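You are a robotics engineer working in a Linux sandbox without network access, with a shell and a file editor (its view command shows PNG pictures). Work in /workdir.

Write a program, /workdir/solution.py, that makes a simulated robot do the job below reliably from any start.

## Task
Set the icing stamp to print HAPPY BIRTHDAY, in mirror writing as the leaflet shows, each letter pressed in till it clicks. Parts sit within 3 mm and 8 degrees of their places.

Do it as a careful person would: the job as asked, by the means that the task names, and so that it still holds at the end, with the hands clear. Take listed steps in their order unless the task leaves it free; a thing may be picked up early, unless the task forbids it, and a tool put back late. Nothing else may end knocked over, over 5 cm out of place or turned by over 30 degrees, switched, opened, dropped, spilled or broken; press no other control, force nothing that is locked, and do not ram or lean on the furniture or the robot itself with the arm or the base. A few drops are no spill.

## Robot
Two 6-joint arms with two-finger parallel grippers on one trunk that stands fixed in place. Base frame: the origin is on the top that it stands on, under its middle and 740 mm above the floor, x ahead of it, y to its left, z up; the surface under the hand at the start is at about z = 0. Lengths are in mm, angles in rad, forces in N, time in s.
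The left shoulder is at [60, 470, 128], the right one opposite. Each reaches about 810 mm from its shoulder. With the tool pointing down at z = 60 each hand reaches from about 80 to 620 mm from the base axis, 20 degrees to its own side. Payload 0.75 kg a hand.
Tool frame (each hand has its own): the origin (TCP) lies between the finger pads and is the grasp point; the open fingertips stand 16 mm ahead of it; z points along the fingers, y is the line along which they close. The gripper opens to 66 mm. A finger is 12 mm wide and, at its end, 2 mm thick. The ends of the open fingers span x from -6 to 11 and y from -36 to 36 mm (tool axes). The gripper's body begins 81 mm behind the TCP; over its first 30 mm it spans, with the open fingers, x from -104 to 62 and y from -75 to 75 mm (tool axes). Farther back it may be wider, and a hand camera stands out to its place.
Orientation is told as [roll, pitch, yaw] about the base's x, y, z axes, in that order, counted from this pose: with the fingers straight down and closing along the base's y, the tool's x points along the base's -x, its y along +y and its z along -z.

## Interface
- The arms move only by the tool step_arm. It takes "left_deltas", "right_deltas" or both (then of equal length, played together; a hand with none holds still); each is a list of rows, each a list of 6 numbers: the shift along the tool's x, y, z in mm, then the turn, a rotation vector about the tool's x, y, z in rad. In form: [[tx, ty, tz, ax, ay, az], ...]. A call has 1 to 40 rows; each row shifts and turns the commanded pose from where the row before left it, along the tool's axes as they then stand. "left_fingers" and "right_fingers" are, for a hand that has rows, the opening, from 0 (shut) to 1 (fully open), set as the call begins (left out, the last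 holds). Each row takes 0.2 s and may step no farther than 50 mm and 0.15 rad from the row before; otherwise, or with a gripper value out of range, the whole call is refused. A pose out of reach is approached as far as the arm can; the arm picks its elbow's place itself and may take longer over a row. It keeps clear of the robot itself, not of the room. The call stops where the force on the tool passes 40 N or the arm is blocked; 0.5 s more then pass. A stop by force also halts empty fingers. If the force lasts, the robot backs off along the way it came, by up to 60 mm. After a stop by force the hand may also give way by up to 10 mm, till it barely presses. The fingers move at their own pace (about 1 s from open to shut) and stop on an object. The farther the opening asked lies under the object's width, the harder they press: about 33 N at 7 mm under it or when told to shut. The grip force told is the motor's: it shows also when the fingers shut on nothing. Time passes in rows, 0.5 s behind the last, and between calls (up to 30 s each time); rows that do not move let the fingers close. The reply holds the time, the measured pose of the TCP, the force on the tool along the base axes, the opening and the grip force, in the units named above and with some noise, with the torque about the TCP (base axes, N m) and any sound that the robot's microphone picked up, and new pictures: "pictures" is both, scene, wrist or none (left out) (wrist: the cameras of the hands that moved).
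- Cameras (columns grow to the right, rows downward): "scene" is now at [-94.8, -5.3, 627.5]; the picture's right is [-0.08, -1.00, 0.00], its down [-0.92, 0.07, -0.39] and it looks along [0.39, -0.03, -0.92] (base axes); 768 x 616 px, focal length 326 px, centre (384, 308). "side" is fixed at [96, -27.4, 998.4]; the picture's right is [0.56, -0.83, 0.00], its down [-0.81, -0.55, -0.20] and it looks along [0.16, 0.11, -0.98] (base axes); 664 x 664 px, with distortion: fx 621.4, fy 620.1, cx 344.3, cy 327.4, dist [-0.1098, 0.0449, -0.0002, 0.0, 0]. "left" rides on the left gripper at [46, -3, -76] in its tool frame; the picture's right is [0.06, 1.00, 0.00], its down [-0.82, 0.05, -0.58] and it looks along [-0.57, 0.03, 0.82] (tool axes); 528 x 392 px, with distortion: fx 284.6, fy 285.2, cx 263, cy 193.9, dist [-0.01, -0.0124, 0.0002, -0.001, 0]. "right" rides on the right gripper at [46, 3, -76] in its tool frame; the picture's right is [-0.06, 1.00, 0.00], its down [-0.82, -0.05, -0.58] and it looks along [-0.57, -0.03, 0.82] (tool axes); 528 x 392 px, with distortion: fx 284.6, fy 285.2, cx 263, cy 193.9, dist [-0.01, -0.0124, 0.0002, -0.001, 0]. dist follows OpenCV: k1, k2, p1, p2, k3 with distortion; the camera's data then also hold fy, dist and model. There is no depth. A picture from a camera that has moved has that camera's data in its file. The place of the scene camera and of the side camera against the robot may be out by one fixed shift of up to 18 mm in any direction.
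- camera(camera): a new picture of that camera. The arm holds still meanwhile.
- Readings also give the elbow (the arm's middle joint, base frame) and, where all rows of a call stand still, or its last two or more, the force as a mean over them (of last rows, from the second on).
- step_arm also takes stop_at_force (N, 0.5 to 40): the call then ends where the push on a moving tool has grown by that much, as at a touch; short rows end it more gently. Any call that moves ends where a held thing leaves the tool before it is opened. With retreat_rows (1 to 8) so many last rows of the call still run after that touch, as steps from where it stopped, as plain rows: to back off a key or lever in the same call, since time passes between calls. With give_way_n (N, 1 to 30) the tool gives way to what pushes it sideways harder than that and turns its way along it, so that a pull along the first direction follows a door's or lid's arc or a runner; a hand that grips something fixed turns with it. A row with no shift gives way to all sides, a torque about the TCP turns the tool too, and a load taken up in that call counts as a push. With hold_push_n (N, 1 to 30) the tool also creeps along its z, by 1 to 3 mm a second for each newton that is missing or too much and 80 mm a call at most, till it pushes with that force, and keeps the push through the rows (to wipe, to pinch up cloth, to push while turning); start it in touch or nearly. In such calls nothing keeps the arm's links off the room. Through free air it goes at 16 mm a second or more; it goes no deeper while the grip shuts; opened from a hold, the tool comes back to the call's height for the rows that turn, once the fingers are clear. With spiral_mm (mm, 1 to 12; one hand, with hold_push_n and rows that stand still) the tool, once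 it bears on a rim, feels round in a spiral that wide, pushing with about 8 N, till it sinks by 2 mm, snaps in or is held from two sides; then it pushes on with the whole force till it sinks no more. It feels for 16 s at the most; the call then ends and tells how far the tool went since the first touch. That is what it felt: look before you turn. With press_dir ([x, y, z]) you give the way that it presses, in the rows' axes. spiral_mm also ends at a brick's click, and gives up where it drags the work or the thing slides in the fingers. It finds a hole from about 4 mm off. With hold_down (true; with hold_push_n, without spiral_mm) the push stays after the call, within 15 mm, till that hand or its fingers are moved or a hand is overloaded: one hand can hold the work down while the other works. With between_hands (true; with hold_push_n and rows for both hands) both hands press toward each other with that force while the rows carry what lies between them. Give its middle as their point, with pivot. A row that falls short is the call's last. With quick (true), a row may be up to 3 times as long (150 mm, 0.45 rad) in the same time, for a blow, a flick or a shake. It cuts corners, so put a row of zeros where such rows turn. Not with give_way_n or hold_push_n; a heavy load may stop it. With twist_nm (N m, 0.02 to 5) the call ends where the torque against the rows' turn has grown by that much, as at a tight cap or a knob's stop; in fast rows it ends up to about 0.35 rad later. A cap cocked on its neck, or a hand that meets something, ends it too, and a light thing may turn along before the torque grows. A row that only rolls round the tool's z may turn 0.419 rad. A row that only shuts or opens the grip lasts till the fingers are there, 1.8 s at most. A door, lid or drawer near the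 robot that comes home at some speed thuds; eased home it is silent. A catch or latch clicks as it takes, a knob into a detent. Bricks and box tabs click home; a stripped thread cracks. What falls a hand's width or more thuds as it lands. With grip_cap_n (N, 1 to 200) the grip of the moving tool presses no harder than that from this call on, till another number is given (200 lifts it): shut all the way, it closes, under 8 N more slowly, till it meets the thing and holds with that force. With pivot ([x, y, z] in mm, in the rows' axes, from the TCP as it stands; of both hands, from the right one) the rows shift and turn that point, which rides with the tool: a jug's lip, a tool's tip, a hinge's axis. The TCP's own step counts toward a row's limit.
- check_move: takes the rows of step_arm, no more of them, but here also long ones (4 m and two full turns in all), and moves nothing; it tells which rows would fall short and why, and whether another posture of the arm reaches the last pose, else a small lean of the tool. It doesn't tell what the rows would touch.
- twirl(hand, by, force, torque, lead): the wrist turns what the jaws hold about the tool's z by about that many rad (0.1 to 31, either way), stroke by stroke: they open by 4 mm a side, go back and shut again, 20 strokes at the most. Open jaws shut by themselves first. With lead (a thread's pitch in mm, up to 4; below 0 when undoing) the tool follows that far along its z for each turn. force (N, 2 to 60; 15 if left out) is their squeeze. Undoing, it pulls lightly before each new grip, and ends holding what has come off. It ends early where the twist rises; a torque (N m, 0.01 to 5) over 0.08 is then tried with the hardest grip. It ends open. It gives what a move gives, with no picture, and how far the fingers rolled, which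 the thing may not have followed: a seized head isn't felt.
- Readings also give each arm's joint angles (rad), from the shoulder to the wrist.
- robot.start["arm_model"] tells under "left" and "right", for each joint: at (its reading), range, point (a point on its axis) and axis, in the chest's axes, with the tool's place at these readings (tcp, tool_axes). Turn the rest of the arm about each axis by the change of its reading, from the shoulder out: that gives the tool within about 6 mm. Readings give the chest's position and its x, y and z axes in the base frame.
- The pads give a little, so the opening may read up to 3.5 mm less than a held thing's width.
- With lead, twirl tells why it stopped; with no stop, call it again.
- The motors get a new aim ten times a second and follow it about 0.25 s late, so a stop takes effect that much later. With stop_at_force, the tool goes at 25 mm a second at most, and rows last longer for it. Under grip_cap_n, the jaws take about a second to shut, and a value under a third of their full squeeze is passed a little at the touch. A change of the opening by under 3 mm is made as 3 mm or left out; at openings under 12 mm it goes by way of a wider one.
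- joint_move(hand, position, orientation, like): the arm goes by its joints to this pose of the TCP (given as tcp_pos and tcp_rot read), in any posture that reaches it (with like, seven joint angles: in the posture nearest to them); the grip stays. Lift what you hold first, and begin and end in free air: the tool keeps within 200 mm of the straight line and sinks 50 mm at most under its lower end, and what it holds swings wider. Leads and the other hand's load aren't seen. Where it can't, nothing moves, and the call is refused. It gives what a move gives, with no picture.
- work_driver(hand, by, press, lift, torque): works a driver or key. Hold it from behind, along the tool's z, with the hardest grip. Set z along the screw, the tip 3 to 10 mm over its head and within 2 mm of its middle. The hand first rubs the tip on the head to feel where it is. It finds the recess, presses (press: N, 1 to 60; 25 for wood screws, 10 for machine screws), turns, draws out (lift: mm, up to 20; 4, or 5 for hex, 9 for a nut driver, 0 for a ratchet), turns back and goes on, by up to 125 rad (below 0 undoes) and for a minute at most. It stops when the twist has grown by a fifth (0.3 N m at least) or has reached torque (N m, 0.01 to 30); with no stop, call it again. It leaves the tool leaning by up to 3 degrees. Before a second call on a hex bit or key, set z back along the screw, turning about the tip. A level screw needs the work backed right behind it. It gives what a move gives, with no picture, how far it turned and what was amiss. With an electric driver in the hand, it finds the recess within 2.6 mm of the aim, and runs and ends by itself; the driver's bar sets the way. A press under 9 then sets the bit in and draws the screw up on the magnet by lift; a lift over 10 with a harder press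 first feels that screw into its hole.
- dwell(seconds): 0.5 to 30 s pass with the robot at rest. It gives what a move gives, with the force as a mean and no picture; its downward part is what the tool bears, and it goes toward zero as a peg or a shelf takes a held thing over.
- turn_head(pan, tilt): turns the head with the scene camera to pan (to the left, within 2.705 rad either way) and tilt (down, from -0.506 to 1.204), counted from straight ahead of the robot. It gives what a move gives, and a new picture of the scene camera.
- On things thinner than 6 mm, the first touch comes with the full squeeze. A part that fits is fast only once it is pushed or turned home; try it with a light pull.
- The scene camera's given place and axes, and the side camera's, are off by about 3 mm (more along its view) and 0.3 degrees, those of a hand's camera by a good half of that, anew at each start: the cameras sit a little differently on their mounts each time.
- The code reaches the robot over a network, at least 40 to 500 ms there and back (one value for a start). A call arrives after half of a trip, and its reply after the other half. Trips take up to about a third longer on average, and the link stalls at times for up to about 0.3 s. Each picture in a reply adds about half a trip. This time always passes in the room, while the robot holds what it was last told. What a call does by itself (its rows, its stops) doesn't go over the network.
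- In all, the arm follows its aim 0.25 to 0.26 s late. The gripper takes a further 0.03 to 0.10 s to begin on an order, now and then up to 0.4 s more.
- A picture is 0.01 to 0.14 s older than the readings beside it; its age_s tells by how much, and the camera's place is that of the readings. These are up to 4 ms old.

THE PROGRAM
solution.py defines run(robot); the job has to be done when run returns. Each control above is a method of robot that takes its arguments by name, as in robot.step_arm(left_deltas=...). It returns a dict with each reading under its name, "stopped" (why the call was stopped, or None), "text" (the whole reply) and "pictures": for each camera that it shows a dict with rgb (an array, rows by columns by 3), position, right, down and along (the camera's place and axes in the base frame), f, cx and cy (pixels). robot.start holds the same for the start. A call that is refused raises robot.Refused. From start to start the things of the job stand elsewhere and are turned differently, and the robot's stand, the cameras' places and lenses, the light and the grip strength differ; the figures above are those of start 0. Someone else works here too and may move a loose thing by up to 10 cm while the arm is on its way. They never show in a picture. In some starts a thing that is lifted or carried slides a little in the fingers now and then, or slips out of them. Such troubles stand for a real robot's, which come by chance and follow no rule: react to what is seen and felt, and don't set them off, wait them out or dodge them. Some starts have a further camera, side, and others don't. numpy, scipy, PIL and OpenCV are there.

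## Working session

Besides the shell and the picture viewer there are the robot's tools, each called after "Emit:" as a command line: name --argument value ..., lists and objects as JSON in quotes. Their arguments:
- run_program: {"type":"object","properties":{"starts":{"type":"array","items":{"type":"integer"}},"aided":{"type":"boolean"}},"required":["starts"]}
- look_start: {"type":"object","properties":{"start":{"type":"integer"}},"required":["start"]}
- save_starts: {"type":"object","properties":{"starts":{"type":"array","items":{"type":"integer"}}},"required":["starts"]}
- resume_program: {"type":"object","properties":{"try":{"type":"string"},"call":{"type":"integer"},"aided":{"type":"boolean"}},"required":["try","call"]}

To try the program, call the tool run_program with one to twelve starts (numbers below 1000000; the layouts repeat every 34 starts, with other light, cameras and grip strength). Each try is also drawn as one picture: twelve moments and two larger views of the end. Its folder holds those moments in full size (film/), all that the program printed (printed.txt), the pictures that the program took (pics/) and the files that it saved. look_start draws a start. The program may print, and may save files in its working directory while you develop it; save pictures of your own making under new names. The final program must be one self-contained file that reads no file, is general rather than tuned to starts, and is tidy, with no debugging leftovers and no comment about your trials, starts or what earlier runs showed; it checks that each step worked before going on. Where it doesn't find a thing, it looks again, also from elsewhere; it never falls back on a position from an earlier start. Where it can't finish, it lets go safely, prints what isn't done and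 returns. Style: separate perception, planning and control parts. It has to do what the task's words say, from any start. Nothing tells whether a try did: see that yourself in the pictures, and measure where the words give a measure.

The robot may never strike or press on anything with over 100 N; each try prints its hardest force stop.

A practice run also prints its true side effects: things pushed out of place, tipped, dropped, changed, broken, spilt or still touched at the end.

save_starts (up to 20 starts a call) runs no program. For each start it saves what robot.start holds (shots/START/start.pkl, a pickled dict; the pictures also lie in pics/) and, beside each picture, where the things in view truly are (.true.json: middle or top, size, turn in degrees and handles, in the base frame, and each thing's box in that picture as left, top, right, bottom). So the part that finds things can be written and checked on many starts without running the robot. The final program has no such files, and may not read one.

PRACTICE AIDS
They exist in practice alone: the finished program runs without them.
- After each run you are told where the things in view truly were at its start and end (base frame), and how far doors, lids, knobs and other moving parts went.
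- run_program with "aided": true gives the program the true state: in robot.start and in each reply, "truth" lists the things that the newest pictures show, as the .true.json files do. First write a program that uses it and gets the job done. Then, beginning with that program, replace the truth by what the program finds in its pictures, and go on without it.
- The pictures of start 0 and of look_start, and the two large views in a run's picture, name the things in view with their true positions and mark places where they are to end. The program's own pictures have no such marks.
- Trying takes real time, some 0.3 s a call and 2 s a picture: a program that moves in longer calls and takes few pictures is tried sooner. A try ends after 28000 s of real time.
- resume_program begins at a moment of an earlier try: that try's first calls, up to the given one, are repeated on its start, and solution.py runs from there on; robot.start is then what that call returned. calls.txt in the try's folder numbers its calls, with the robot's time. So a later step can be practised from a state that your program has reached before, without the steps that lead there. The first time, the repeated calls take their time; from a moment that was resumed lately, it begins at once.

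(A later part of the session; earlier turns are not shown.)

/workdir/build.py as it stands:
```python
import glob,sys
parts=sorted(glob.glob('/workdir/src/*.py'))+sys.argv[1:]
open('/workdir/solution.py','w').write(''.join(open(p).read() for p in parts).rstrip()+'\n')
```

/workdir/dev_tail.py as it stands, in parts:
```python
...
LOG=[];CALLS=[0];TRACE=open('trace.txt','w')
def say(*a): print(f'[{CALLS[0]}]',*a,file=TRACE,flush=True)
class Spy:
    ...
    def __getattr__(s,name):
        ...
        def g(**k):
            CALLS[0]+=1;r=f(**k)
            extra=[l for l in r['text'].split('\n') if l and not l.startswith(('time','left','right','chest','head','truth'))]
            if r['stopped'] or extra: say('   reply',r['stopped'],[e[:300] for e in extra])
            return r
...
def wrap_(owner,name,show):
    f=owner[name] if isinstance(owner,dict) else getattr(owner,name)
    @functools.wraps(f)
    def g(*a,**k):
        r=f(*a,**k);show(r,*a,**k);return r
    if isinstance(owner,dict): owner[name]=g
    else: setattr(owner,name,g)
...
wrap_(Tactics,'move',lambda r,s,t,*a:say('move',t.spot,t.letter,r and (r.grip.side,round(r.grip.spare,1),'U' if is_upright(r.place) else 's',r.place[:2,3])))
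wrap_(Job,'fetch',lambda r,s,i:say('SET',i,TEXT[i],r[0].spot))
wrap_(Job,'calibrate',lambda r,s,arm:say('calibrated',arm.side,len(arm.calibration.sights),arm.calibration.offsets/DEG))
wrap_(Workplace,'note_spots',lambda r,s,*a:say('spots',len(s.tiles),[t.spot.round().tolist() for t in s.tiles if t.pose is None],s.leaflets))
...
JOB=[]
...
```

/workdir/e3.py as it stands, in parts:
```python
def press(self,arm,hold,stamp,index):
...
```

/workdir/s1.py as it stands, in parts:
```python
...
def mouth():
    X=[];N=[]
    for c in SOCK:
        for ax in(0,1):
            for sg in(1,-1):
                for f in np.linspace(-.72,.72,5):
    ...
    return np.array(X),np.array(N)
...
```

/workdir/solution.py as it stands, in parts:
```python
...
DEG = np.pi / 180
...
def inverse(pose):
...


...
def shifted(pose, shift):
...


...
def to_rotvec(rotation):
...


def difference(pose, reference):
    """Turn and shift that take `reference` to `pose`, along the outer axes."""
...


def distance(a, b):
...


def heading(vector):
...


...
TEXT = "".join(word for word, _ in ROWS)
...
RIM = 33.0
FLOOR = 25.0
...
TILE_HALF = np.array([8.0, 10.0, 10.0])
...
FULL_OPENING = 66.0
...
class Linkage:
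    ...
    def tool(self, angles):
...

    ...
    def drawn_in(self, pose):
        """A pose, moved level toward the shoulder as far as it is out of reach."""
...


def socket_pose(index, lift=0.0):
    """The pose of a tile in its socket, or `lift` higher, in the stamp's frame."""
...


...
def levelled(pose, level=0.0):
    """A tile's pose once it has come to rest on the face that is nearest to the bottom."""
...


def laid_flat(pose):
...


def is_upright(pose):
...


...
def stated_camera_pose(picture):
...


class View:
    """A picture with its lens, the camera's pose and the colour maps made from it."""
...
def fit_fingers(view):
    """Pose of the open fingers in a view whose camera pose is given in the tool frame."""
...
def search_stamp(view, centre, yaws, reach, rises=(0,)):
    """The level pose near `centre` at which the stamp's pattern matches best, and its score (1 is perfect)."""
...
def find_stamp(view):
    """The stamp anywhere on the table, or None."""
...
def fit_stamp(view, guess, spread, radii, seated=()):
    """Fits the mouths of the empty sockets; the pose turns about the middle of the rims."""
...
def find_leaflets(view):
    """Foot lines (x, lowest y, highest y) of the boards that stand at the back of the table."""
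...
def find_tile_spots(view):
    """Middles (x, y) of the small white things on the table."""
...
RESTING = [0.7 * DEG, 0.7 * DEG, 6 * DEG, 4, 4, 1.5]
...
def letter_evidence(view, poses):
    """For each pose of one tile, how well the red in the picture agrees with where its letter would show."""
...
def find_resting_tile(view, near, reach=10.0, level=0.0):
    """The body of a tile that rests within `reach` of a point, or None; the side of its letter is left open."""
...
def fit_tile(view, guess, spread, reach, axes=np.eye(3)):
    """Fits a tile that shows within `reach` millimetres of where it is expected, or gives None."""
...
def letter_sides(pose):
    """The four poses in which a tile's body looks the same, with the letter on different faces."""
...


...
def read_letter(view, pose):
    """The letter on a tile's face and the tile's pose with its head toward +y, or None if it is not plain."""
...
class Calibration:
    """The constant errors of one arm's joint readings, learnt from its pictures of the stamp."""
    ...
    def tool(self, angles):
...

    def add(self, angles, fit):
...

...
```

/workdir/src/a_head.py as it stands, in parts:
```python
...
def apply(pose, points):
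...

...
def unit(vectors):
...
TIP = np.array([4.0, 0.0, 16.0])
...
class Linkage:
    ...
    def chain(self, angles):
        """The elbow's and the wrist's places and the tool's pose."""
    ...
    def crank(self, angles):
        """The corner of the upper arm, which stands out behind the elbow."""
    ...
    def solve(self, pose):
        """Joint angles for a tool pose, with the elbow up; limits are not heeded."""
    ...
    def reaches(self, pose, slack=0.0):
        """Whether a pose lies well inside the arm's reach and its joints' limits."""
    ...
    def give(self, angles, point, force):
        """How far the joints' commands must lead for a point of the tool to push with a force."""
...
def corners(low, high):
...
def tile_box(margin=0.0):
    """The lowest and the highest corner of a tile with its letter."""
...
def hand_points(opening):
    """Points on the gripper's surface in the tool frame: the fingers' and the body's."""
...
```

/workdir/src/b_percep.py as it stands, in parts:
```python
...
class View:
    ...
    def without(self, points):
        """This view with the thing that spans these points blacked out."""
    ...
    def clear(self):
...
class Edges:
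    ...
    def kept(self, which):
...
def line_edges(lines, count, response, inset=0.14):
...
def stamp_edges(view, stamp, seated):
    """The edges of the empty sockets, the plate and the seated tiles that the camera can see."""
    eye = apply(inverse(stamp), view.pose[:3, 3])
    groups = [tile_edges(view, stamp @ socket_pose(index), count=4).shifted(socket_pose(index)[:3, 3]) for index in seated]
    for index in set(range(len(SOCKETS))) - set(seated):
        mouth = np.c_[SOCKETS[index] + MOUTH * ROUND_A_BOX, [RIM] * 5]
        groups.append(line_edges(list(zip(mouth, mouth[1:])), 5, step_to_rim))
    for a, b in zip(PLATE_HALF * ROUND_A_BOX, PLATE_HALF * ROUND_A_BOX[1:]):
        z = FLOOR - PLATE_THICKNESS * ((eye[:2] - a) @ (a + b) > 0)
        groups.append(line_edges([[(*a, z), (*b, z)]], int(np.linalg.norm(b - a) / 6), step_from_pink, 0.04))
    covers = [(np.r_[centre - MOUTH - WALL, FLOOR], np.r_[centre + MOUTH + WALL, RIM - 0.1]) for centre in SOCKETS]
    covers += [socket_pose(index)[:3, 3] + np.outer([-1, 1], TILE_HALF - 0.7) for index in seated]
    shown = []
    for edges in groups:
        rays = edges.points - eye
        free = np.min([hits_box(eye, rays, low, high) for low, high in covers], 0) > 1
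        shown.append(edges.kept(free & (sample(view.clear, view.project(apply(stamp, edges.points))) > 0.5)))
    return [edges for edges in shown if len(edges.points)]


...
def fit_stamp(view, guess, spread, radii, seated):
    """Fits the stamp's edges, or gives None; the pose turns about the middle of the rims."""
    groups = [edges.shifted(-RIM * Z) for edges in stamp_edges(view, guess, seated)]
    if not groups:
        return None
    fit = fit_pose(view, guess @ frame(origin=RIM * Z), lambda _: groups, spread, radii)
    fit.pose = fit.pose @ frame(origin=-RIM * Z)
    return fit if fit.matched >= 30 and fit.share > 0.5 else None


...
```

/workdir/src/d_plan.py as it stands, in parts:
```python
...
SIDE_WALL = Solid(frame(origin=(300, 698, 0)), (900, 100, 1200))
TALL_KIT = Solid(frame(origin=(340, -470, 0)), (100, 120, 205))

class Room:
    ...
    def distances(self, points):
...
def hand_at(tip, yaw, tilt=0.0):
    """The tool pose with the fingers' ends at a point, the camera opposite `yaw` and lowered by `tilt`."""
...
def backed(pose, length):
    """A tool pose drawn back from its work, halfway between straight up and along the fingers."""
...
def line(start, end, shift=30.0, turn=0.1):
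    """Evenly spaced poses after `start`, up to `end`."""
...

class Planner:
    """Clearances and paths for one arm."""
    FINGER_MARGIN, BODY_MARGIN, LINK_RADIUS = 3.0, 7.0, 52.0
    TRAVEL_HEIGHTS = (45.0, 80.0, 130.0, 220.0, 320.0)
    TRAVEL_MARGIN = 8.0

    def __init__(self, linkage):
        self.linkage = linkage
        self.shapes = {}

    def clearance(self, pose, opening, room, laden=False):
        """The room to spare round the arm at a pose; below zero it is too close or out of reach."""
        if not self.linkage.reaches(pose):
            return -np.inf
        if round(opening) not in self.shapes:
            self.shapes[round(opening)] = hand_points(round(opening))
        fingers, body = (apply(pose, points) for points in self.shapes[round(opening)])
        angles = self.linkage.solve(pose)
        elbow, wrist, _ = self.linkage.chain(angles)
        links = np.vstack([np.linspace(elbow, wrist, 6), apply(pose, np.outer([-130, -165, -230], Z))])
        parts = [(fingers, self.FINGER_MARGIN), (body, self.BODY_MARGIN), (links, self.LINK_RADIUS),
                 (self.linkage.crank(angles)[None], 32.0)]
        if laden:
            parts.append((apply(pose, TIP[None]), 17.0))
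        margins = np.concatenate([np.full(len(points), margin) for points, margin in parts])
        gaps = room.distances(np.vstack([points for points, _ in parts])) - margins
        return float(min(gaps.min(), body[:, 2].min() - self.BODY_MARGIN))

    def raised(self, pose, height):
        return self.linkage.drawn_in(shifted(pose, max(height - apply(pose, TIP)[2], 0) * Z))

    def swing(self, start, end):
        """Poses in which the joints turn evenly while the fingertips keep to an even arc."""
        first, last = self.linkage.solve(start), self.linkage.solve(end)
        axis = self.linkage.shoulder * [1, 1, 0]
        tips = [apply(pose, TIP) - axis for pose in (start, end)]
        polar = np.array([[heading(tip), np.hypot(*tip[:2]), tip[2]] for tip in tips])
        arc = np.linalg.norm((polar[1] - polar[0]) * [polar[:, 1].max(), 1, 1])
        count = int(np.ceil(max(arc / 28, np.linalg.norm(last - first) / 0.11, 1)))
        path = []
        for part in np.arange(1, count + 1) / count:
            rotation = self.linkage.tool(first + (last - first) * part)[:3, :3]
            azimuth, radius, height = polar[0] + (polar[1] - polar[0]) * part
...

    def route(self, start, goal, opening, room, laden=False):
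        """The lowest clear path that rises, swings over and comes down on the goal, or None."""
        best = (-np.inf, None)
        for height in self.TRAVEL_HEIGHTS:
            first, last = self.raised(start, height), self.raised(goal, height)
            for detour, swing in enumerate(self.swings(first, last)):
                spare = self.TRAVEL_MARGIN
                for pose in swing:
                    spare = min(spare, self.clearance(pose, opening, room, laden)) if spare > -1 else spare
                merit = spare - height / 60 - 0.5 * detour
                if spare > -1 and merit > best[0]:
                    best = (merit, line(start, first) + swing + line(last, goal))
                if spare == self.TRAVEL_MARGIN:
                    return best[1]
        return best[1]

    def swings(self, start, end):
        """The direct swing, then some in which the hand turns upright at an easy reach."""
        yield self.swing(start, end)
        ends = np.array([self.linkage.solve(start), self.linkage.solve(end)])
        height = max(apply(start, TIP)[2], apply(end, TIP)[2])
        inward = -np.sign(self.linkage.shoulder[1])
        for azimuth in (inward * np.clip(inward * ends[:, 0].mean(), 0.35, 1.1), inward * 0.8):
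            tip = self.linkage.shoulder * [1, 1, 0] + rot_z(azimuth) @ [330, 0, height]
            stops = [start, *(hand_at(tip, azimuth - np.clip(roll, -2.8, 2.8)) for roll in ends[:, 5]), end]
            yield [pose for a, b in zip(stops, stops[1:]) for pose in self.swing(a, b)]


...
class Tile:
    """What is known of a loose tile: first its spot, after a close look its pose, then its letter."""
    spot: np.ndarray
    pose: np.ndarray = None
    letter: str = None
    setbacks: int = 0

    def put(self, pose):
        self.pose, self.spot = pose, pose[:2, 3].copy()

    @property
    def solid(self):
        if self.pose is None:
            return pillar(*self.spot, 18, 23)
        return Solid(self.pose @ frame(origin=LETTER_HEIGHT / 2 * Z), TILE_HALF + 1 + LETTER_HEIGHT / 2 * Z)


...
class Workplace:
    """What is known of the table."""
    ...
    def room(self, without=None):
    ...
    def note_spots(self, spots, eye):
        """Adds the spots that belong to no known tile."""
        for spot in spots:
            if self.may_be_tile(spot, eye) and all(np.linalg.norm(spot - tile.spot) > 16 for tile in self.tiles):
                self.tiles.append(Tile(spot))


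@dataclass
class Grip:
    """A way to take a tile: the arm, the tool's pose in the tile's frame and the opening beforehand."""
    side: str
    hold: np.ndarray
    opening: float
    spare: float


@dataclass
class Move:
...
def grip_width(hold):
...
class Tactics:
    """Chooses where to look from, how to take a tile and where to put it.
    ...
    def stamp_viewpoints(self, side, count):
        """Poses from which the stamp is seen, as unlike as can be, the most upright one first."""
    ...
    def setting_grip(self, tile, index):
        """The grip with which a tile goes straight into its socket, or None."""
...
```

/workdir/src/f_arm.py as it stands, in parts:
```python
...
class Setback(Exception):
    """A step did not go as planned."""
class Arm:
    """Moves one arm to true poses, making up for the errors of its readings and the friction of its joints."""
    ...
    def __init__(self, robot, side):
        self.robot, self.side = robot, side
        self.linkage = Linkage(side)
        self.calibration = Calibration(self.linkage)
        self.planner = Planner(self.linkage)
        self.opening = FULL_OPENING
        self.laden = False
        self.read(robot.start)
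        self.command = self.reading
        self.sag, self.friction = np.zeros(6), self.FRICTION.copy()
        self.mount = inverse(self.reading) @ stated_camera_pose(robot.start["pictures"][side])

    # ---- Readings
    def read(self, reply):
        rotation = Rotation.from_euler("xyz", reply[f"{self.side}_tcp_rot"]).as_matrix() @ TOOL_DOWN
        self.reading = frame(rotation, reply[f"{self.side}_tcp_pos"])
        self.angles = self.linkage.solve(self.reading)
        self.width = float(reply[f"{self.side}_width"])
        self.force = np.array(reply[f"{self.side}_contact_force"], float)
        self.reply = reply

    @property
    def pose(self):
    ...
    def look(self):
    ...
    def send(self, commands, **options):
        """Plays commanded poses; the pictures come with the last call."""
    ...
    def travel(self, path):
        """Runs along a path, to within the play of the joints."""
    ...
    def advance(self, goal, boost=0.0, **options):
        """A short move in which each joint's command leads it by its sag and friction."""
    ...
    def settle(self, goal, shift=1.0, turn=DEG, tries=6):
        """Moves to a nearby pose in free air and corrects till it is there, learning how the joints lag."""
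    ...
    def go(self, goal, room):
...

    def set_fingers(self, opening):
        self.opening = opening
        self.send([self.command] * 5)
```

```bash
cd /workdir && python - <<'E'
p='src/b_percep.py';s=open(p).read()
s=s.replace('''        groups.append(line_edges(list(zip(mouth, mouth[1:])), 5, step_to_rim))
''','''        edges = line_edges(list(zip(mouth, mouth[1:])), 5, step_to_rim)
        sharp = (np.cross(edges.tangents, Z) * unit(eye - edges.points)).sum(1) > -0.15
        groups.append(edges.kept(sharp))
''')
s=s.replace('''    """The edges of the empty sockets, the plate and the seated tiles that the camera can see."""''','''    """The edges of the plate, the seated tiles and the empty sockets that the camera can see.

    Of a socket's mouth only the near sides count; the bevel blurs the far ones.
    """''')
s=s.replace('fit.matched >= 30 and fit.share > 0.5','fit.matched >= 30 and fit.share > 0.6')
open(p,'w').write(s)

p='src/d_plan.py';s=open(p).read()
s=s.replace("(100, 120, 205)","(100, 120, 225)")
a=s.index('class Planner:');b=s.index('    def raised(self')
s=s[:a]+'''class Planner:
    """Clearances and paths for one arm."""
    FINGER_MARGIN, BODY_MARGIN, LINK_RADIUS, CRANK_RADIUS, LOAD_RADIUS = 3.0, 7.0, 52.0, 62.0, 17.0
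    TRAVEL_HEIGHTS = (70.0, 100.0, 150.0, 220.0, 320.0, 45.0)
    TRAVEL_MARGIN = 8.0
    TRAVEL_SLACK = 0.07

    def __init__(self, linkage):
        self.linkage = linkage
        self.shapes = {}

    def link_clearance(self, pose, room, slack=0.0):
        """The room to spare round the arm's links; below zero they are too close or the pose is out of reach."""
        if not self.linkage.reaches(pose, slack):
            return -np.inf
        angles = self.linkage.solve(pose)
        elbow, wrist, _ = self.linkage.chain(angles)
        links = [*np.linspace(elbow, wrist, 6), *apply(pose, np.outer([-130, -165, -230], Z))]
        gaps = room.distances(np.array([*links, self.linkage.crank(angles)]))
        return float(min(gaps[:-1].min() - self.LINK_RADIUS, gaps[-1] - self.CRANK_RADIUS))

    def clearance(self, pose, opening, room, laden=False, slack=0.0):
        """The room to spare round the whole arm, with the hand and what it holds."""
        spare = self.link_clearance(pose, room, slack)
        if spare == -np.inf:
            return spare
        if round(opening) not in self.shapes:
            self.shapes[round(opening)] = hand_points(round(opening))
        fingers, body = (apply(pose, points) for points in self.shapes[round(opening)])
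        gaps = room.distances(np.vstack([fingers, body, apply(pose, TIP)]))
        return float(min(spare, gaps[:len(fingers)].min() - self.FINGER_MARGIN,
                         min(gaps[len(fingers):-1].min(), body[:, 2].min()) - self.BODY_MARGIN,
                         gaps[-1] - self.LOAD_RADIUS if laden else np.inf))

'''+s[b:]
a=s.index('    def route(self');b=s.index('    def swings(self')
s=s[:a]+'''    def route(self, start, goal, opening, room, laden=False):
        """A low and clear path that rises, swings over and comes down on the goal, or None."""
        best = (-np.inf, None)
        for rank, height in enumerate(self.TRAVEL_HEIGHTS):
            first, last = self.raised(start, height), self.raised(goal, height)
            rise, descent = line(start, first), line(last, goal)
            if min(self.link_clearance(pose, room, self.TRAVEL_SLACK) for pose in rise[1:] + descent) < -5:
                continue
            for detour, swing in enumerate(self.swings(first, last)):
                spare = self.TRAVEL_MARGIN
                for pose in swing:
                    if spare > -1:
                        spare = min(spare, self.clearance(pose, opening, room, laden, self.TRAVEL_SLACK))
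                merit = spare - 0.8 * rank - 0.5 * detour
                if spare > -1 and merit > best[0]:
                    best = (merit, rise + swing + descent)
                if spare == self.TRAVEL_MARGIN:
                    return best[1]
        return best[1]

'''+s[b:]
open(p,'w').write(s)
E
(python sim_plan.py 0 17 > v/p0.txt 2>&1 &); python sim_plan.py 17 34 > v/p1.txt 2>&1; sleep 20; cat v/p0.txt v/p1.txt | sed -E 's/ (lU|ls|rs|rU|[A-Z]\.)//g' | cut -c1-330
```

```text
0 6s 10 8 high [100]
1 7s 10 8 high [100, 100, 100, 100, 100, 100]
2 6s 10 8(3) high [100, 100, 100]
3 5s 10 8 H12. A24. P12. P12. high [100, 100, 100]
4 6s 10 8(3)(3) high [100, 100, 100, 100, 100]
5 4s 10 8 high [100]
6 3s 10 8 high [100, 100]
7 4s 10 8(3) high [100]
8 7s 10 8(3) high [100, 100, 100, 100, 100, 100, 100]
9 4s 10 8 NOROUTEl[478. 118.  40.][525. 474.  70.] high []
10 4s 10 8 high [100, 100, 100, 100, 100, 100]
11 4s 10 8 high [100, 100, 100]
12 4s 10 8 Y12. high [100, 100, 100, 100, 100, 100]
13 4s 10 8(3)(2) high [100]
14 5s 10 8(3)(2) high [100, 100, 100, 100, 100, 100, 100, 100]
15 5s 10 6(3) A12. P12. P12. Y24. H12. D12. A24. Y24. high [100, 100, 100, 100, 100, 100]
16 5s 10 8(2) high [100, 100]
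17 5s 10 8 high [100, 100]
18 5s 10 8 high [100, 100]
19 5s 10 8 D12. A12. Y12. high [100, 100, 100, 100, 100, 100]
20 6s 10 8 high [100, 100, 100]
21 6s 10 8 high [100, 100, 100, 100]
22 7s 10 8(2) high [100, 100, 100, 100, 100]
23 6s 10 8 high [100, 100, 100, 100, 100, 100, 100]
24 5s 10 8 high [100, 100, 100, 100, 100, 100, 100]
25 5s 10 8(3) high [100, 100]
26 4s 10 8 high []
27 4s 10 8 high [100, 100, 100, 100, 100]
28 5s 10 8(3) high []
29 6s 10 8(3) high [100, 100, 100, 100, 100, 100, 100, 100]
30 4s 10 8(2) high [100, 100]
31 5s 10 8 high [100, 100, 100]
32 5s 10 8 high [100, 100]
33 5s 10 7(2) high [100]
```

```bash
cd /workdir && python - <<'E'
p='src/d_plan.py';s=open(p).read()
s=s.replace('''    def __init__(self, linkage):
        self.linkage = linkage
        self.shapes = {}
''','''    def __init__(self, linkage):
        self.linkage = linkage
        self.parking = hand_at((290, 440, 320), -0.1) if linkage.shoulder[1] > 0 else hand_at((290, -420, 320), 0.2)
        self.shapes = {}
''')
s=s.replace('''    def route(self, start, goal, opening, room, laden=False):
        """A low and clear path that rises, swings over and comes down on the goal, or None."""
''','''    def route(self, start, goal, opening, room, laden=False):
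        """A clear path, if need be by way of the parking pose, or None."""
        for stops in ([start, goal], [start, self.parking, goal]):
            hops = [self.hop(a, b, opening, room, laden) for a, b in zip(stops, stops[1:])]
            if all(hops):
                return sum(hops, [])
        return None

    def hop(self, start, goal, opening, room, laden):
        """A low and clear path that rises, swings over and comes down on the goal, or None."""
''')
s=s.replace('''    letter: str = None
    setbacks: int = 0
''','''    letter: str = None
    setbacks: int = 0
''')
s=s.replace('''                self.tiles.append(Tile(spot))
''','''                self.tiles.append(Tile(spot))

    def twin_of(self, tile):
        """Another entry for the same tile, if there is one."""
        return next((other for other in self.tiles if other is not tile and np.linalg.norm(other.spot - tile.spot) < 13), None)

    def candidate(self, letter):
        """The tile to work on for a letter: one that bears it, or else the handiest of those not yet read."""
        def rank(tile):
            return tile.setbacks // 2, not tile.letter, tile.pose is None, np.linalg.norm(tile.spot - self.stamp[:2, 3])

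        return min((tile for tile in self.tiles if tile.letter in (letter, None) and tile.setbacks < 8), key=rank, default=None)
''')
open(p,'w').write(s)

p='src/f_arm.py';s=open(p).read()
s=s.replace('''        self.laden = False
        self.read(robot.start)
        self.command = self.reading
        self.sag, self.friction = np.zeros(6), self.FRICTION.copy()
        self.mount = inverse(self.reading) @ stated_camera_pose(robot.start["pictures"][side])
''','''        self.clicks = 0
        self.read(robot.start)
        self.command = self.reading
        self.sag, self.friction = np.zeros(6), self.FRICTION.copy()
        self.mount = self.stated_mount = inverse(self.reading) @ stated_camera_pose(robot.start["pictures"][side])
''')
s=s.replace('''        self.reply = reply

''','''        self.clicks += any(line.startswith("heard") and ("snap" in line or "click" in line)
                           for line in reply.get("text", "").splitlines())
        self.reply = reply

    @property
    def laden(self):
        return self.opening == 0 and self.width > 10

''')
s=s.replace('''    def set_fingers(self, opening):''','''    def press(self, point, force):
        """Pushes straight down with a point of the tool for a moment, then eases off."""
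        start = self.linkage.solve(self.command)
        pushing = self.angles + self.sag + self.linkage.give(self.angles, point, -force * Z)
        self.send([self.linkage.tool(start + part * (pushing - start)) for part in (0.3, 0.6, 0.8, 1, 1, 1)])
        self.send([self.linkage.tool(start + part * (pushing - start)) for part in (0.5, 0, 0)])

    def rise(self, height):
        self.travel(line(self.pose, self.linkage.drawn_in(shifted(self.pose, height * Z)), 12.0))

    def set_fingers(self, opening):''')
open(p,'w').write(s.rstrip()+'\n\n\n')
E
cat > src/g_job.py <<'E'
class Job:
    """The job from start to end; each step checks its outcome and raises Setback if it is amiss."""
    GAZES = ((0.4, 1.05), (0.0, 1.0), (0.8, 1.05))
    DEPTH = RIM - FLOOR
    PRESSES = (24.0, 32.0)
    PATIENCE = 40

    def __init__(self, robot):
        self.robot = robot
        self.arms = {side: Arm(robot, side) for side in ("left", "right")}
        self.workplace = Workplace(leaflets=[(430, -700, 600)])
        self.tactics = Tactics({side: arm.planner for side, arm in self.arms.items()}, self.workplace)
        self.scene_shift = None
        self.parked = set()
        self.held = None
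        self.unclicked = []

    # ---- Getting ready
    def park(self, side):
        if side not in self.parked:
            self.arms[side].go(self.arms[side].planner.parking, self.workplace.room())
            self.parked.add(side)

    def use(self, side):
        """An arm, with the other one out of its way."""
        self.park("right" if side == "left" else "left")
        self.parked.discard(side)
        return self.arms[side]

    def overview(self, shift):
        """A view of the table past the parked arms, and the stamp's pose in it."""
        for side in ("right", "left"):
            self.park(side)
        for pan, tilt in self.GAZES:
            picture = self.robot.turn_head(pan=pan, tilt=tilt)["pictures"]["scene"]
            view = View(picture, shifted(stated_camera_pose(picture), shift))
            stamp = find_stamp(view, self.workplace.seated)
            if stamp is not None:
                fit = fit_stamp(view, stamp, [0.004, 0.004, 0.02, 5, 5, 8], (2, 1.5, 1.5), self.workplace.seated)
                return view, stamp if fit is None else fit.pose
        raise Setback("the stamp is not to be seen")

    def prepare(self):
        """Ties both arms and the scene camera to the stamp, which has to lie still meanwhile."""
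        workplace = self.workplace
        view, before = self.overview(np.zeros(3))
        workplace.stamp = laid_flat(before)
        workplace.leaflets = [(x - 20, low - 20, high + 20) for x, low, high in find_leaflets(view)]
        workplace.stamp = self.calibrate(self.use("left"), 10, [12, 12, 0.4 * DEG])
        self.calibrate(self.use("right"), 6, [1, 1, 0.2 * DEG])
        view, after = self.overview(np.zeros(3))
        if distance(laid_flat(before), laid_flat(after)) > 5:
            raise Setback("the stamp has been moved")
        self.scene_shift = workplace.stamp[:3, 3] - after[:3, 3]
        view.pose = shifted(view.pose, self.scene_shift)
        workplace.leaflets = find_leaflets(view)
        workplace.note_spots(find_tile_spots(view), view.pose[:3, 3])

    def calibrate(self, arm, count, spread):
        """Learns where the camera sits on the hand and the errors of the joints; returns the stamp's pose."""
        expected = stamp = self.workplace.stamp
        poses = self.tactics.stamp_viewpoints(arm.side, count)
        arm.calibration, arm.opening = Calibration(arm.linkage), FULL_OPENING
        for number, pose in enumerate(poses):
            arm.go(pose, self.workplace.room())
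            view = arm.look()
            if number == 0:
                arm.mount = inverse(fit_fingers(View(view.picture, arm.stated_mount)).pose) @ arm.stated_mount
                view.pose = arm.pose @ arm.mount
            yaws = heading(stamp[:3, 0]) + np.arange(-10, 10.1, 2) * DEG
            guess = search_stamp(view, stamp[:2, 3], yaws, 45, [], (-16, -8, 0, 8, 16))[1]
            fit = fit_stamp(view, guess, [0.08] * 3 + [10] * 3, (5, 4, 3, 2, 1.5), [])
            if fit is not None:
                arm.calibration.add(arm.angles, fit)
                stamp = arm.calibration.solve(expected, np.array(spread))
            elif number + 1 - len(arm.calibration.sights) > count / 2:
                raise Setback(f"the {arm.side} hand does not see the stamp")
        return stamp

    # ---- Looking for things
    def survey(self):
        """Catches up with whatever has been moved."""
        view, stamp = self.overview(self.scene_shift)
        if abs(difference(laid_flat(stamp), self.workplace.stamp) * [0, 0, 100, 1, 1, 0]).max() > 4:
            self.workplace.stamp = laid_flat(stamp)
        self.workplace.note_spots(find_tile_spots(view), view.pose[:3, 3])

    def inspect(self, tile):
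        """Finds a tile's pose and the side of its letter; reads the letter if it is on top."""
        used, body, evidence = [], None, np.zeros(4)
        while len(used) < (2 if body is None else 4):
            viewpoint = self.tactics.viewpoint(tile.spot, used)
            if viewpoint is None:
                break
            arm = self.use(viewpoint[0])
            arm.opening = FULL_OPENING
            arm.go(viewpoint[1], self.workplace.room())
            used.append(viewpoint[1])
            view = arm.look()
            fit = find_resting_tile(view, tile.spot, 14) if body is None else fit_tile(view, body, RESTING, 6)
            if fit is None:
                continue
            body, tile.spot = fit.pose, fit.pose[:2, 3]
            if self.workplace.twin_of(tile):
                self.workplace.tiles.remove(tile)
                return
            evidence += letter_evidence(view, letter_sides(body))
            second, first = np.sort(evidence)[-2:]
            if first - second > 3 or len(used) == 4:
                pose = letter_sides(body)[evidence.argmax()]
                if not is_upright(pose):
                    return tile.put(levelled(pose))
                if self.read(tile, view, pose):
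                    return
        if body is None:
            self.workplace.tiles.remove(tile)
            self.workplace.blanks.append(tile.spot)
        tile.setbacks += 2
        raise Setback(f"no tile is to be made out at {tile.spot.round()}")

    def read(self, tile, view, pose):
        reading = read_letter(view, pose)
        if reading is not None:
            tile.letter = reading[0]
            tile.put(levelled(reading[1]))
        return reading is not None

    # ---- Handling tiles
    def take(self, tile, grip):
        """Takes a tile and lifts it clear."""
        arm = self.use(grip.side)
        arm.opening = grip.opening
        arm.go(backed(tile.pose @ grip.hold, Tactics.HOVER), self.workplace.room())
        fit = fit_tile(arm.look(), tile.pose, RESTING, 10)
        if fit is None:
            tile.forget()
            raise Setback("a tile is not where it was")
        tile.put(levelled(fit.pose))
        goal = shifted(tile.pose, np.clip(fit.pose[2, 3] - tile.pose[2, 3], -2.5, 2.5) * Z) @ grip.hold
        self.held = tile, grip
        arm.settle(backed(goal, 20), 1.5)
        arm.settle(goal, 1.5, tries=2)
        arm.set_fingers(0)
        if abs(arm.width + 1 - grip_width(grip.hold)) > 2.5:
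            width = arm.width
            arm.set_fingers(grip.opening)
            raise Setback(f"the fingers shut to {width:.0f} mm")
        arm.travel(line(arm.pose, backed(goal, Tactics.HOVER)))
        return arm

    def put_down(self, place):
        tile, grip = self.held
        arm, goal = self.arms[grip.side], place @ grip.hold
        arm.go(backed(goal, Tactics.HOVER), self.workplace.room(tile))
        arm.settle(backed(goal, 12), 2.0, tries=2)
        arm.settle(goal, 2.0, tries=1)
        if not arm.laden:
            raise Setback("a tile has slipped from the fingers")
        arm.set_fingers(grip.opening)
        self.held = None
        tile.put(levelled(place))
        arm.travel(line(arm.pose, backed(goal, Tactics.HOVER)))

    def carry(self, tile, move):
        """Takes a tile and puts it down as planned; if that stands it up, reads its letter."""
        arm = self.take(tile, move.grip)
        self.put_down(move.place)
        if is_upright(tile.pose):
            view = arm.look()
            fit = fit_tile(view, tile.pose, RESTING, 8)
            if fit is None or not self.read(tile, view, fit.pose):
                tile.forget()

    def fetch(self, index):
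        """A tile that stands ready for a socket and the grip for it, or None if no tile is left to try."""
        while tile := self.workplace.candidate(TEXT[index]):
            if tile.pose is None:
                self.inspect(tile)
                continue
            grip = self.tactics.setting_grip(tile, index) if tile.letter else None
            if grip is not None:
                return tile, grip
            move = self.tactics.move(tile, index if tile.letter else None)
            tile.moves += 1
            if move is None or tile.moves > 5:
                tile.setbacks += 1
            if move is not None:
                self.carry(tile, move)
        return None

    # ---- Setting tiles
    def sight_socket(self, arm, hold, index):
        """One look that tells how the tile sits in the fingers and where the stamp is."""
        view, workplace = arm.look(), self.workplace
        tile = fit_tile(view, arm.pose @ inverse(hold), [1.5 * DEG, 6 * DEG, 1.5 * DEG, 3, 0.5, 2], 4, arm.pose[:3, :3])
        if tile is None:
            raise Setback("the tile is not to be seen in the fingers")
        reading = read_letter(view, tile.pose)
        if reading is not None and (reading[0] != TEXT[index] or reading[1][:3, 1] @ tile.pose[:3, 1] < 0):
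            raise Setback("the tile in the fingers is not the right way round or not the right one")
        stamp = self.sight_stamp(view.without(apply(tile.pose, corners(*tile_box(1.5)))), workplace.seated)
        return inverse(tile.pose) @ arm.pose, stamp

    def sight_stamp(self, view, seated):
        """The stamp's pose as a hand's camera sees it from close by."""
        expected = self.workplace.stamp
        yaws = heading(expected[:3, 0]) + np.arange(-6, 6.1, 2) * DEG
        guess = search_stamp(view, expected[:2, 3], yaws, 110, seated)[1]
        fit = fit_stamp(view, guess, [0.3 * DEG, 0.3 * DEG, 2 * DEG, 3, 3, 2], (5, 4, 3, 2, 1.5), seated)
        if fit is None or distance(fit.pose, expected) > 14:
            raise Setback("the stamp is not where it was")
        self.workplace.stamp = laid_flat(fit.pose)
        return fit.pose

    def lower_into(self, arm, hold, index):
        """Lines the held tile up with its socket and lowers it; returns its hold once it is in."""
        for _ in range(4):
            hold, stamp = self.sight_socket(arm, hold, index)
            arm.settle(stamp @ socket_pose(index, self.DEPTH + 8) @ hold, 1.5)
            hold, stamp = self.sight_socket(arm, hold, index)
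            if apply(hold, TIP)[2] + TILE_HALF[2] < self.DEPTH + 1 or hold[2, 2] > -0.8:
                raise Setback("the tile has slid too far in the fingers")
            arm.settle(stamp @ socket_pose(index, self.DEPTH + 2.5) @ hold, 0.7, tries=8)
            for _ in range(2):
                arm.advance(stamp @ socket_pose(index) @ hold)
                lift = (inverse(stamp @ socket_pose(index)) @ arm.pose @ inverse(hold))[2, 3]
                if lift < self.DEPTH - 3:
                    return hold
            arm.rise(22)
        raise Setback("the tile does not go into its socket")

    def press_till_click(self, arm, point, clicks):
        for force in self.PRESSES:
            arm.press(point, force)
            if arm.clicks > clicks:
                return True
        return False

    def insert(self, tile, grip, index):
        workplace = self.workplace
        arm = self.take(tile, grip)
        arm.go(workplace.stamp @ socket_pose(index, self.DEPTH + 26) @ grip.hold, workplace.room(tile))
        clicks = arm.clicks
        hold = self.lower_into(arm, grip.hold, index)
        if not self.press_till_click(arm, apply(inverse(hold), -TILE_HALF * Z), clicks):
            self.unclicked.append(index)
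        arm.set_fingers(34)
        self.held = None
        workplace.tiles.remove(tile)
        workplace.seated.append(index)
        arm.rise(35)
        self.sight_stamp(arm.look(), workplace.seated)

    # ---- The whole job
    def let_go(self):
        """Puts a tile that is still in the fingers back where it came from."""
        if self.held is None:
            return
        tile, grip = self.held
        arm = self.arms[grip.side]
        arm.set_fingers(arm.opening)
        if arm.laden:
            self.put_down(shifted(tile.pose, Z))
        else:
            self.held = None
            arm.set_fingers(grip.opening)
        tile.forget()

    def step(self, index):
        """Sets one letter; gives False if its tile is nowhere to be found."""
        for search in (self.survey, self.survey, None):
            fetched = self.fetch(index)
            if fetched is not None:
                self.insert(*fetched, index)
                return True
            if search is not None:
                self.workplace.blanks.clear()
                search()
        return False

    def work(self):
        missing, setbacks, upset = [], 0, False
        while setbacks < self.PATIENCE:
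            open_sockets = [index for index in range(len(TEXT)) if index not in self.workplace.seated + missing]
            try:
                if self.scene_shift is None:
                    self.prepare()
                elif upset:
                    self.let_go()
                    self.survey()
                upset = False
                if not open_sockets:
                    break
                if not self.step(open_sockets[0]):
                    missing.append(open_sockets[0])
            except Setback as setback:
                print(f"Trying again: {setback}.")
                setbacks, upset = setbacks + 1, True
        self.survey()


def run(robot):
    Job(robot).work()
E
python - <<'E'
p='src/d_plan.py';s=open(p).read()
s=s.replace('''    setbacks: int = 0

''','''    moves: int = 0
    setbacks: int = 0

    def forget(self):
        self.pose = self.letter = None

''')
open(p,'w').write(s)
p='dev_tail.py';s=open(p).read()
s=s.replace("wrap_(Job,'fetch',lambda r,s,i:say('SET',i,TEXT[i],r[0].spot))","wrap_(Job,'fetch',lambda r,s,i:say('SET',i,TEXT[i],r and r[0].spot))")
s=s.replace("lambda r,s,arm:say('calibrated'","lambda r,s,arm,*a:say('calibrated'")
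s=s.replace("[e[:300] for e in extra]","[e[:200] for e in extra if not e.startswith('stopped')]")
s+='''
_print=print
def print(*a,**k):
    if 'file' not in k: say('PRINT',*a)
    _print(*a,**k)
SIGHT=[]
wrap_(Job,'sight_socket',lambda r,s,arm,hold,i:(SIGHT.append((r,i)),say('     hold',difference(r[0],JOB[0].held[1].hold)*[57.3,57.3,57.3,1,1,1])))
def state(tag,arm):
    (hold,stamp),index=SIGHT[-1]
    P=inverse(stamp@socket_pose(index))@arm.pose@inverse(hold);b=apply(P,[0,0,-10])
    say('  ',tag,'bottom',b+[0,0,10],to_rotvec(P[:3,:3])/DEG,'force',arm.force,'w',arm.width)
def _send(r,arm,*a,**k):
    f=sys._getframe(2)
    if f.f_code.co_name=='press' or f.f_code.co_name=='advance' and f.f_back.f_code.co_name=='lower_into': state(f.f_code.co_name,arm)
wrap_(Arm,'send',_send)
wrap_(Job,'sight_stamp',lambda r,s,*a:say('     stamp at',r[:3,3],round(heading(r[:3,0])/DEG,1)))
_run=run
def run(robot):
    try: _run(Spy(robot))
    finally:
        pickle.dump(LOG,open('log.pkl','wb'))
        _print('seated',len(JOB[0].workplace.seated),'unclicked',JOB[0].unclicked)
'''
open(p,'w').write(s)
E
python build.py dev_tail.py && python -c "import ast;ast.parse(open('solution.py').read())"
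```

```text
(no output)
```

Emit:
run_program --starts '[13,10]' --aided true

```text
start 13: the program ran to its end; ended at 1499 s after 750 calls; force stops 0; side effects: none; picture: runs/011_start13/film.png
truly, at the start (base frame, mm): icing stamp middle [297.0, 84.0, 17.0], turned -178.0 degrees; h-letter tile middle [422.0, 458.0, 8.0], turned -140.0 degrees; a-letter tile middle [253.0, 342.0, 8.0], turned 135.0 degrees; p-letter tile middle [486.0, -134.0, 8.0], turned 106.0 degrees; p-letter tile middle [336.0, 299.0, 8.0], turned -101.0 degrees; y-letter tile middle [163.0, -53.0, 8.0], turned -55.0 degrees; b-letter tile middle [335.0, 239.0, 8.0], turned 72.0 degrees; i-letter tile middle [384.0, -167.0, 8.0], turned 166.0 degrees; r-letter tile middle [489.0, 305.0, 8.0], turned -45.0 degrees; t-letter tile middle [246.0, 458.0, 8.0], turned -124.0 degrees; h-letter tile middle [226.0, -108.0, 8.0], turned -64.0 degrees; d-letter tile middle [293.0, 406.0, 8.0], turned -151.0 degrees; a-letter tile middle [430.0, 214.0, 8.0], turned 69.0 degrees; y-letter tile middle [480.0, -43.0, 8.0], turned 49.0 degrees; roller handle middle [385.0, -460.0, 103.0], turned -90.0 degrees; zigzag ring middle [356.0, -588.0, 5.0], turned 90.0 degrees
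truly, at the end (base frame, mm): icing stamp middle [299.0, 78.0, 17.0], turned -178.0 degrees; h-letter tile middle [310.0, 102.0, 37.0], turned 3.0 degrees; a-letter tile middle [356.0, 104.0, 37.0], turned -179.0 degrees; p-letter tile middle [323.0, 54.0, 37.0], turned -179.0 degrees; p-letter tile middle [300.0, 54.0, 37.0], turned -179.0 degrees; y-letter tile middle [379.0, 104.0, 37.0], turned -178.0 degrees; b-letter tile middle [218.0, 99.0, 37.0], turned -178.0 degrees; i-letter tile middle [241.0, 100.0, 37.0], turned 1.0 degrees; r-letter tile middle [264.0, 100.0, 37.0], turned -179.0 degrees; t-letter tile middle [287.0, 101.0, 37.0], turned -178.0 degrees; h-letter tile middle [254.0, 52.0, 37.0], turned 2.0 degrees; d-letter tile middle [333.0, 103.0, 37.0], turned -178.0 degrees; a-letter tile middle [277.0, 53.0, 37.0], turned -178.0 degrees; y-letter tile middle [346.0, 55.0, 37.0], turned -178.0 degrees; roller handle middle [385.0, -460.0, 103.0], turned -90.0 degrees; e-letter tile middle [338.0, 354.0, 11.0], turned 85.0 degrees
seated 13 unclicked []

start 10: the program ran to its end; ended at 1258 s after 635 calls; force stops 0; side effects: none; picture: runs/011_start10/film.png
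truly, at the start (base frame, mm): icing stamp middle [255.0, 163.0, 17.0], turned -92.0 degrees; h-letter tile middle [336.0, 175.0, 8.0], turned 77.0 degrees; a-letter tile middle [173.0, 223.0, 8.0], turned -125.0 degrees; p-letter tile middle [332.0, 65.0, 8.0], turned -26.0 degrees; p-letter tile middle [354.0, 252.0, 8.0], turned -10.0 degrees; y-letter tile middle [121.0, -65.0, 8.0], turned -117.0 degrees; b-letter tile middle [252.0, 298.0, 8.0], turned -178.0 degrees; i-letter tile middle [282.0, -139.0, 8.0], turned 18.0 degrees; r-letter tile middle [60.0, 283.0, 8.0], turned -36.0 degrees; t-letter tile middle [355.0, 302.0, 8.0], turned -22.0 degrees; h-letter tile middle [73.0, 139.0, 8.0], turned 142.0 degrees; d-letter tile middle [134.0, 124.0, 8.0], turned -92.0 degrees; a-letter tile middle [144.0, 308.0, 8.0], turned 39.0 degrees; y-letter tile middle [89.0, 8.0, 8.0], turned -110.0 degrees; leaflet middle [539.0, -460.0, 133.0], turned -90.0 degrees; roller handle middle [285.0, -460.0, 103.0], turned -90.0 degrees
truly, at the end (base frame, mm): icing stamp middle [253.0, 161.0, 17.0], turned -92.0 degrees; h-letter tile middle [276.0, 114.0, 37.0], turned 89.0 degrees; a-letter tile middle [277.0, 137.0, 37.0], turned -92.0 degrees; p-letter tile middle [277.0, 160.0, 37.0], turned -92.0 degrees; p-letter tile middle [278.0, 183.0, 37.0], turned -92.0 degrees; y-letter tile middle [232.0, 242.0, 37.0], turned -92.0 degrees; b-letter tile middle [227.0, 81.0, 37.0], turned -91.0 degrees; i-letter tile middle [228.0, 104.0, 37.0], turned 89.0 degrees; r-letter tile middle [228.0, 127.0, 37.0], turned -91.0 degrees; t-letter tile middle [229.0, 150.0, 37.0], turned -91.0 degrees; h-letter tile middle [230.0, 173.0, 37.0], turned 89.0 degrees;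 d-letter tile middle [231.0, 196.0, 37.0], turned -91.0 degrees; a-letter tile middle [231.0, 219.0, 37.0], turned -92.0 degrees; y-letter tile middle [279.0, 206.0, 37.0], turned -92.0 degrees; roller handle middle [285.0, -460.0, 103.0], turned -90.0 degrees; e-letter tile middle [238.0, 354.0, 11.0], turned 85.0 degrees
seated 13 unclicked []
```

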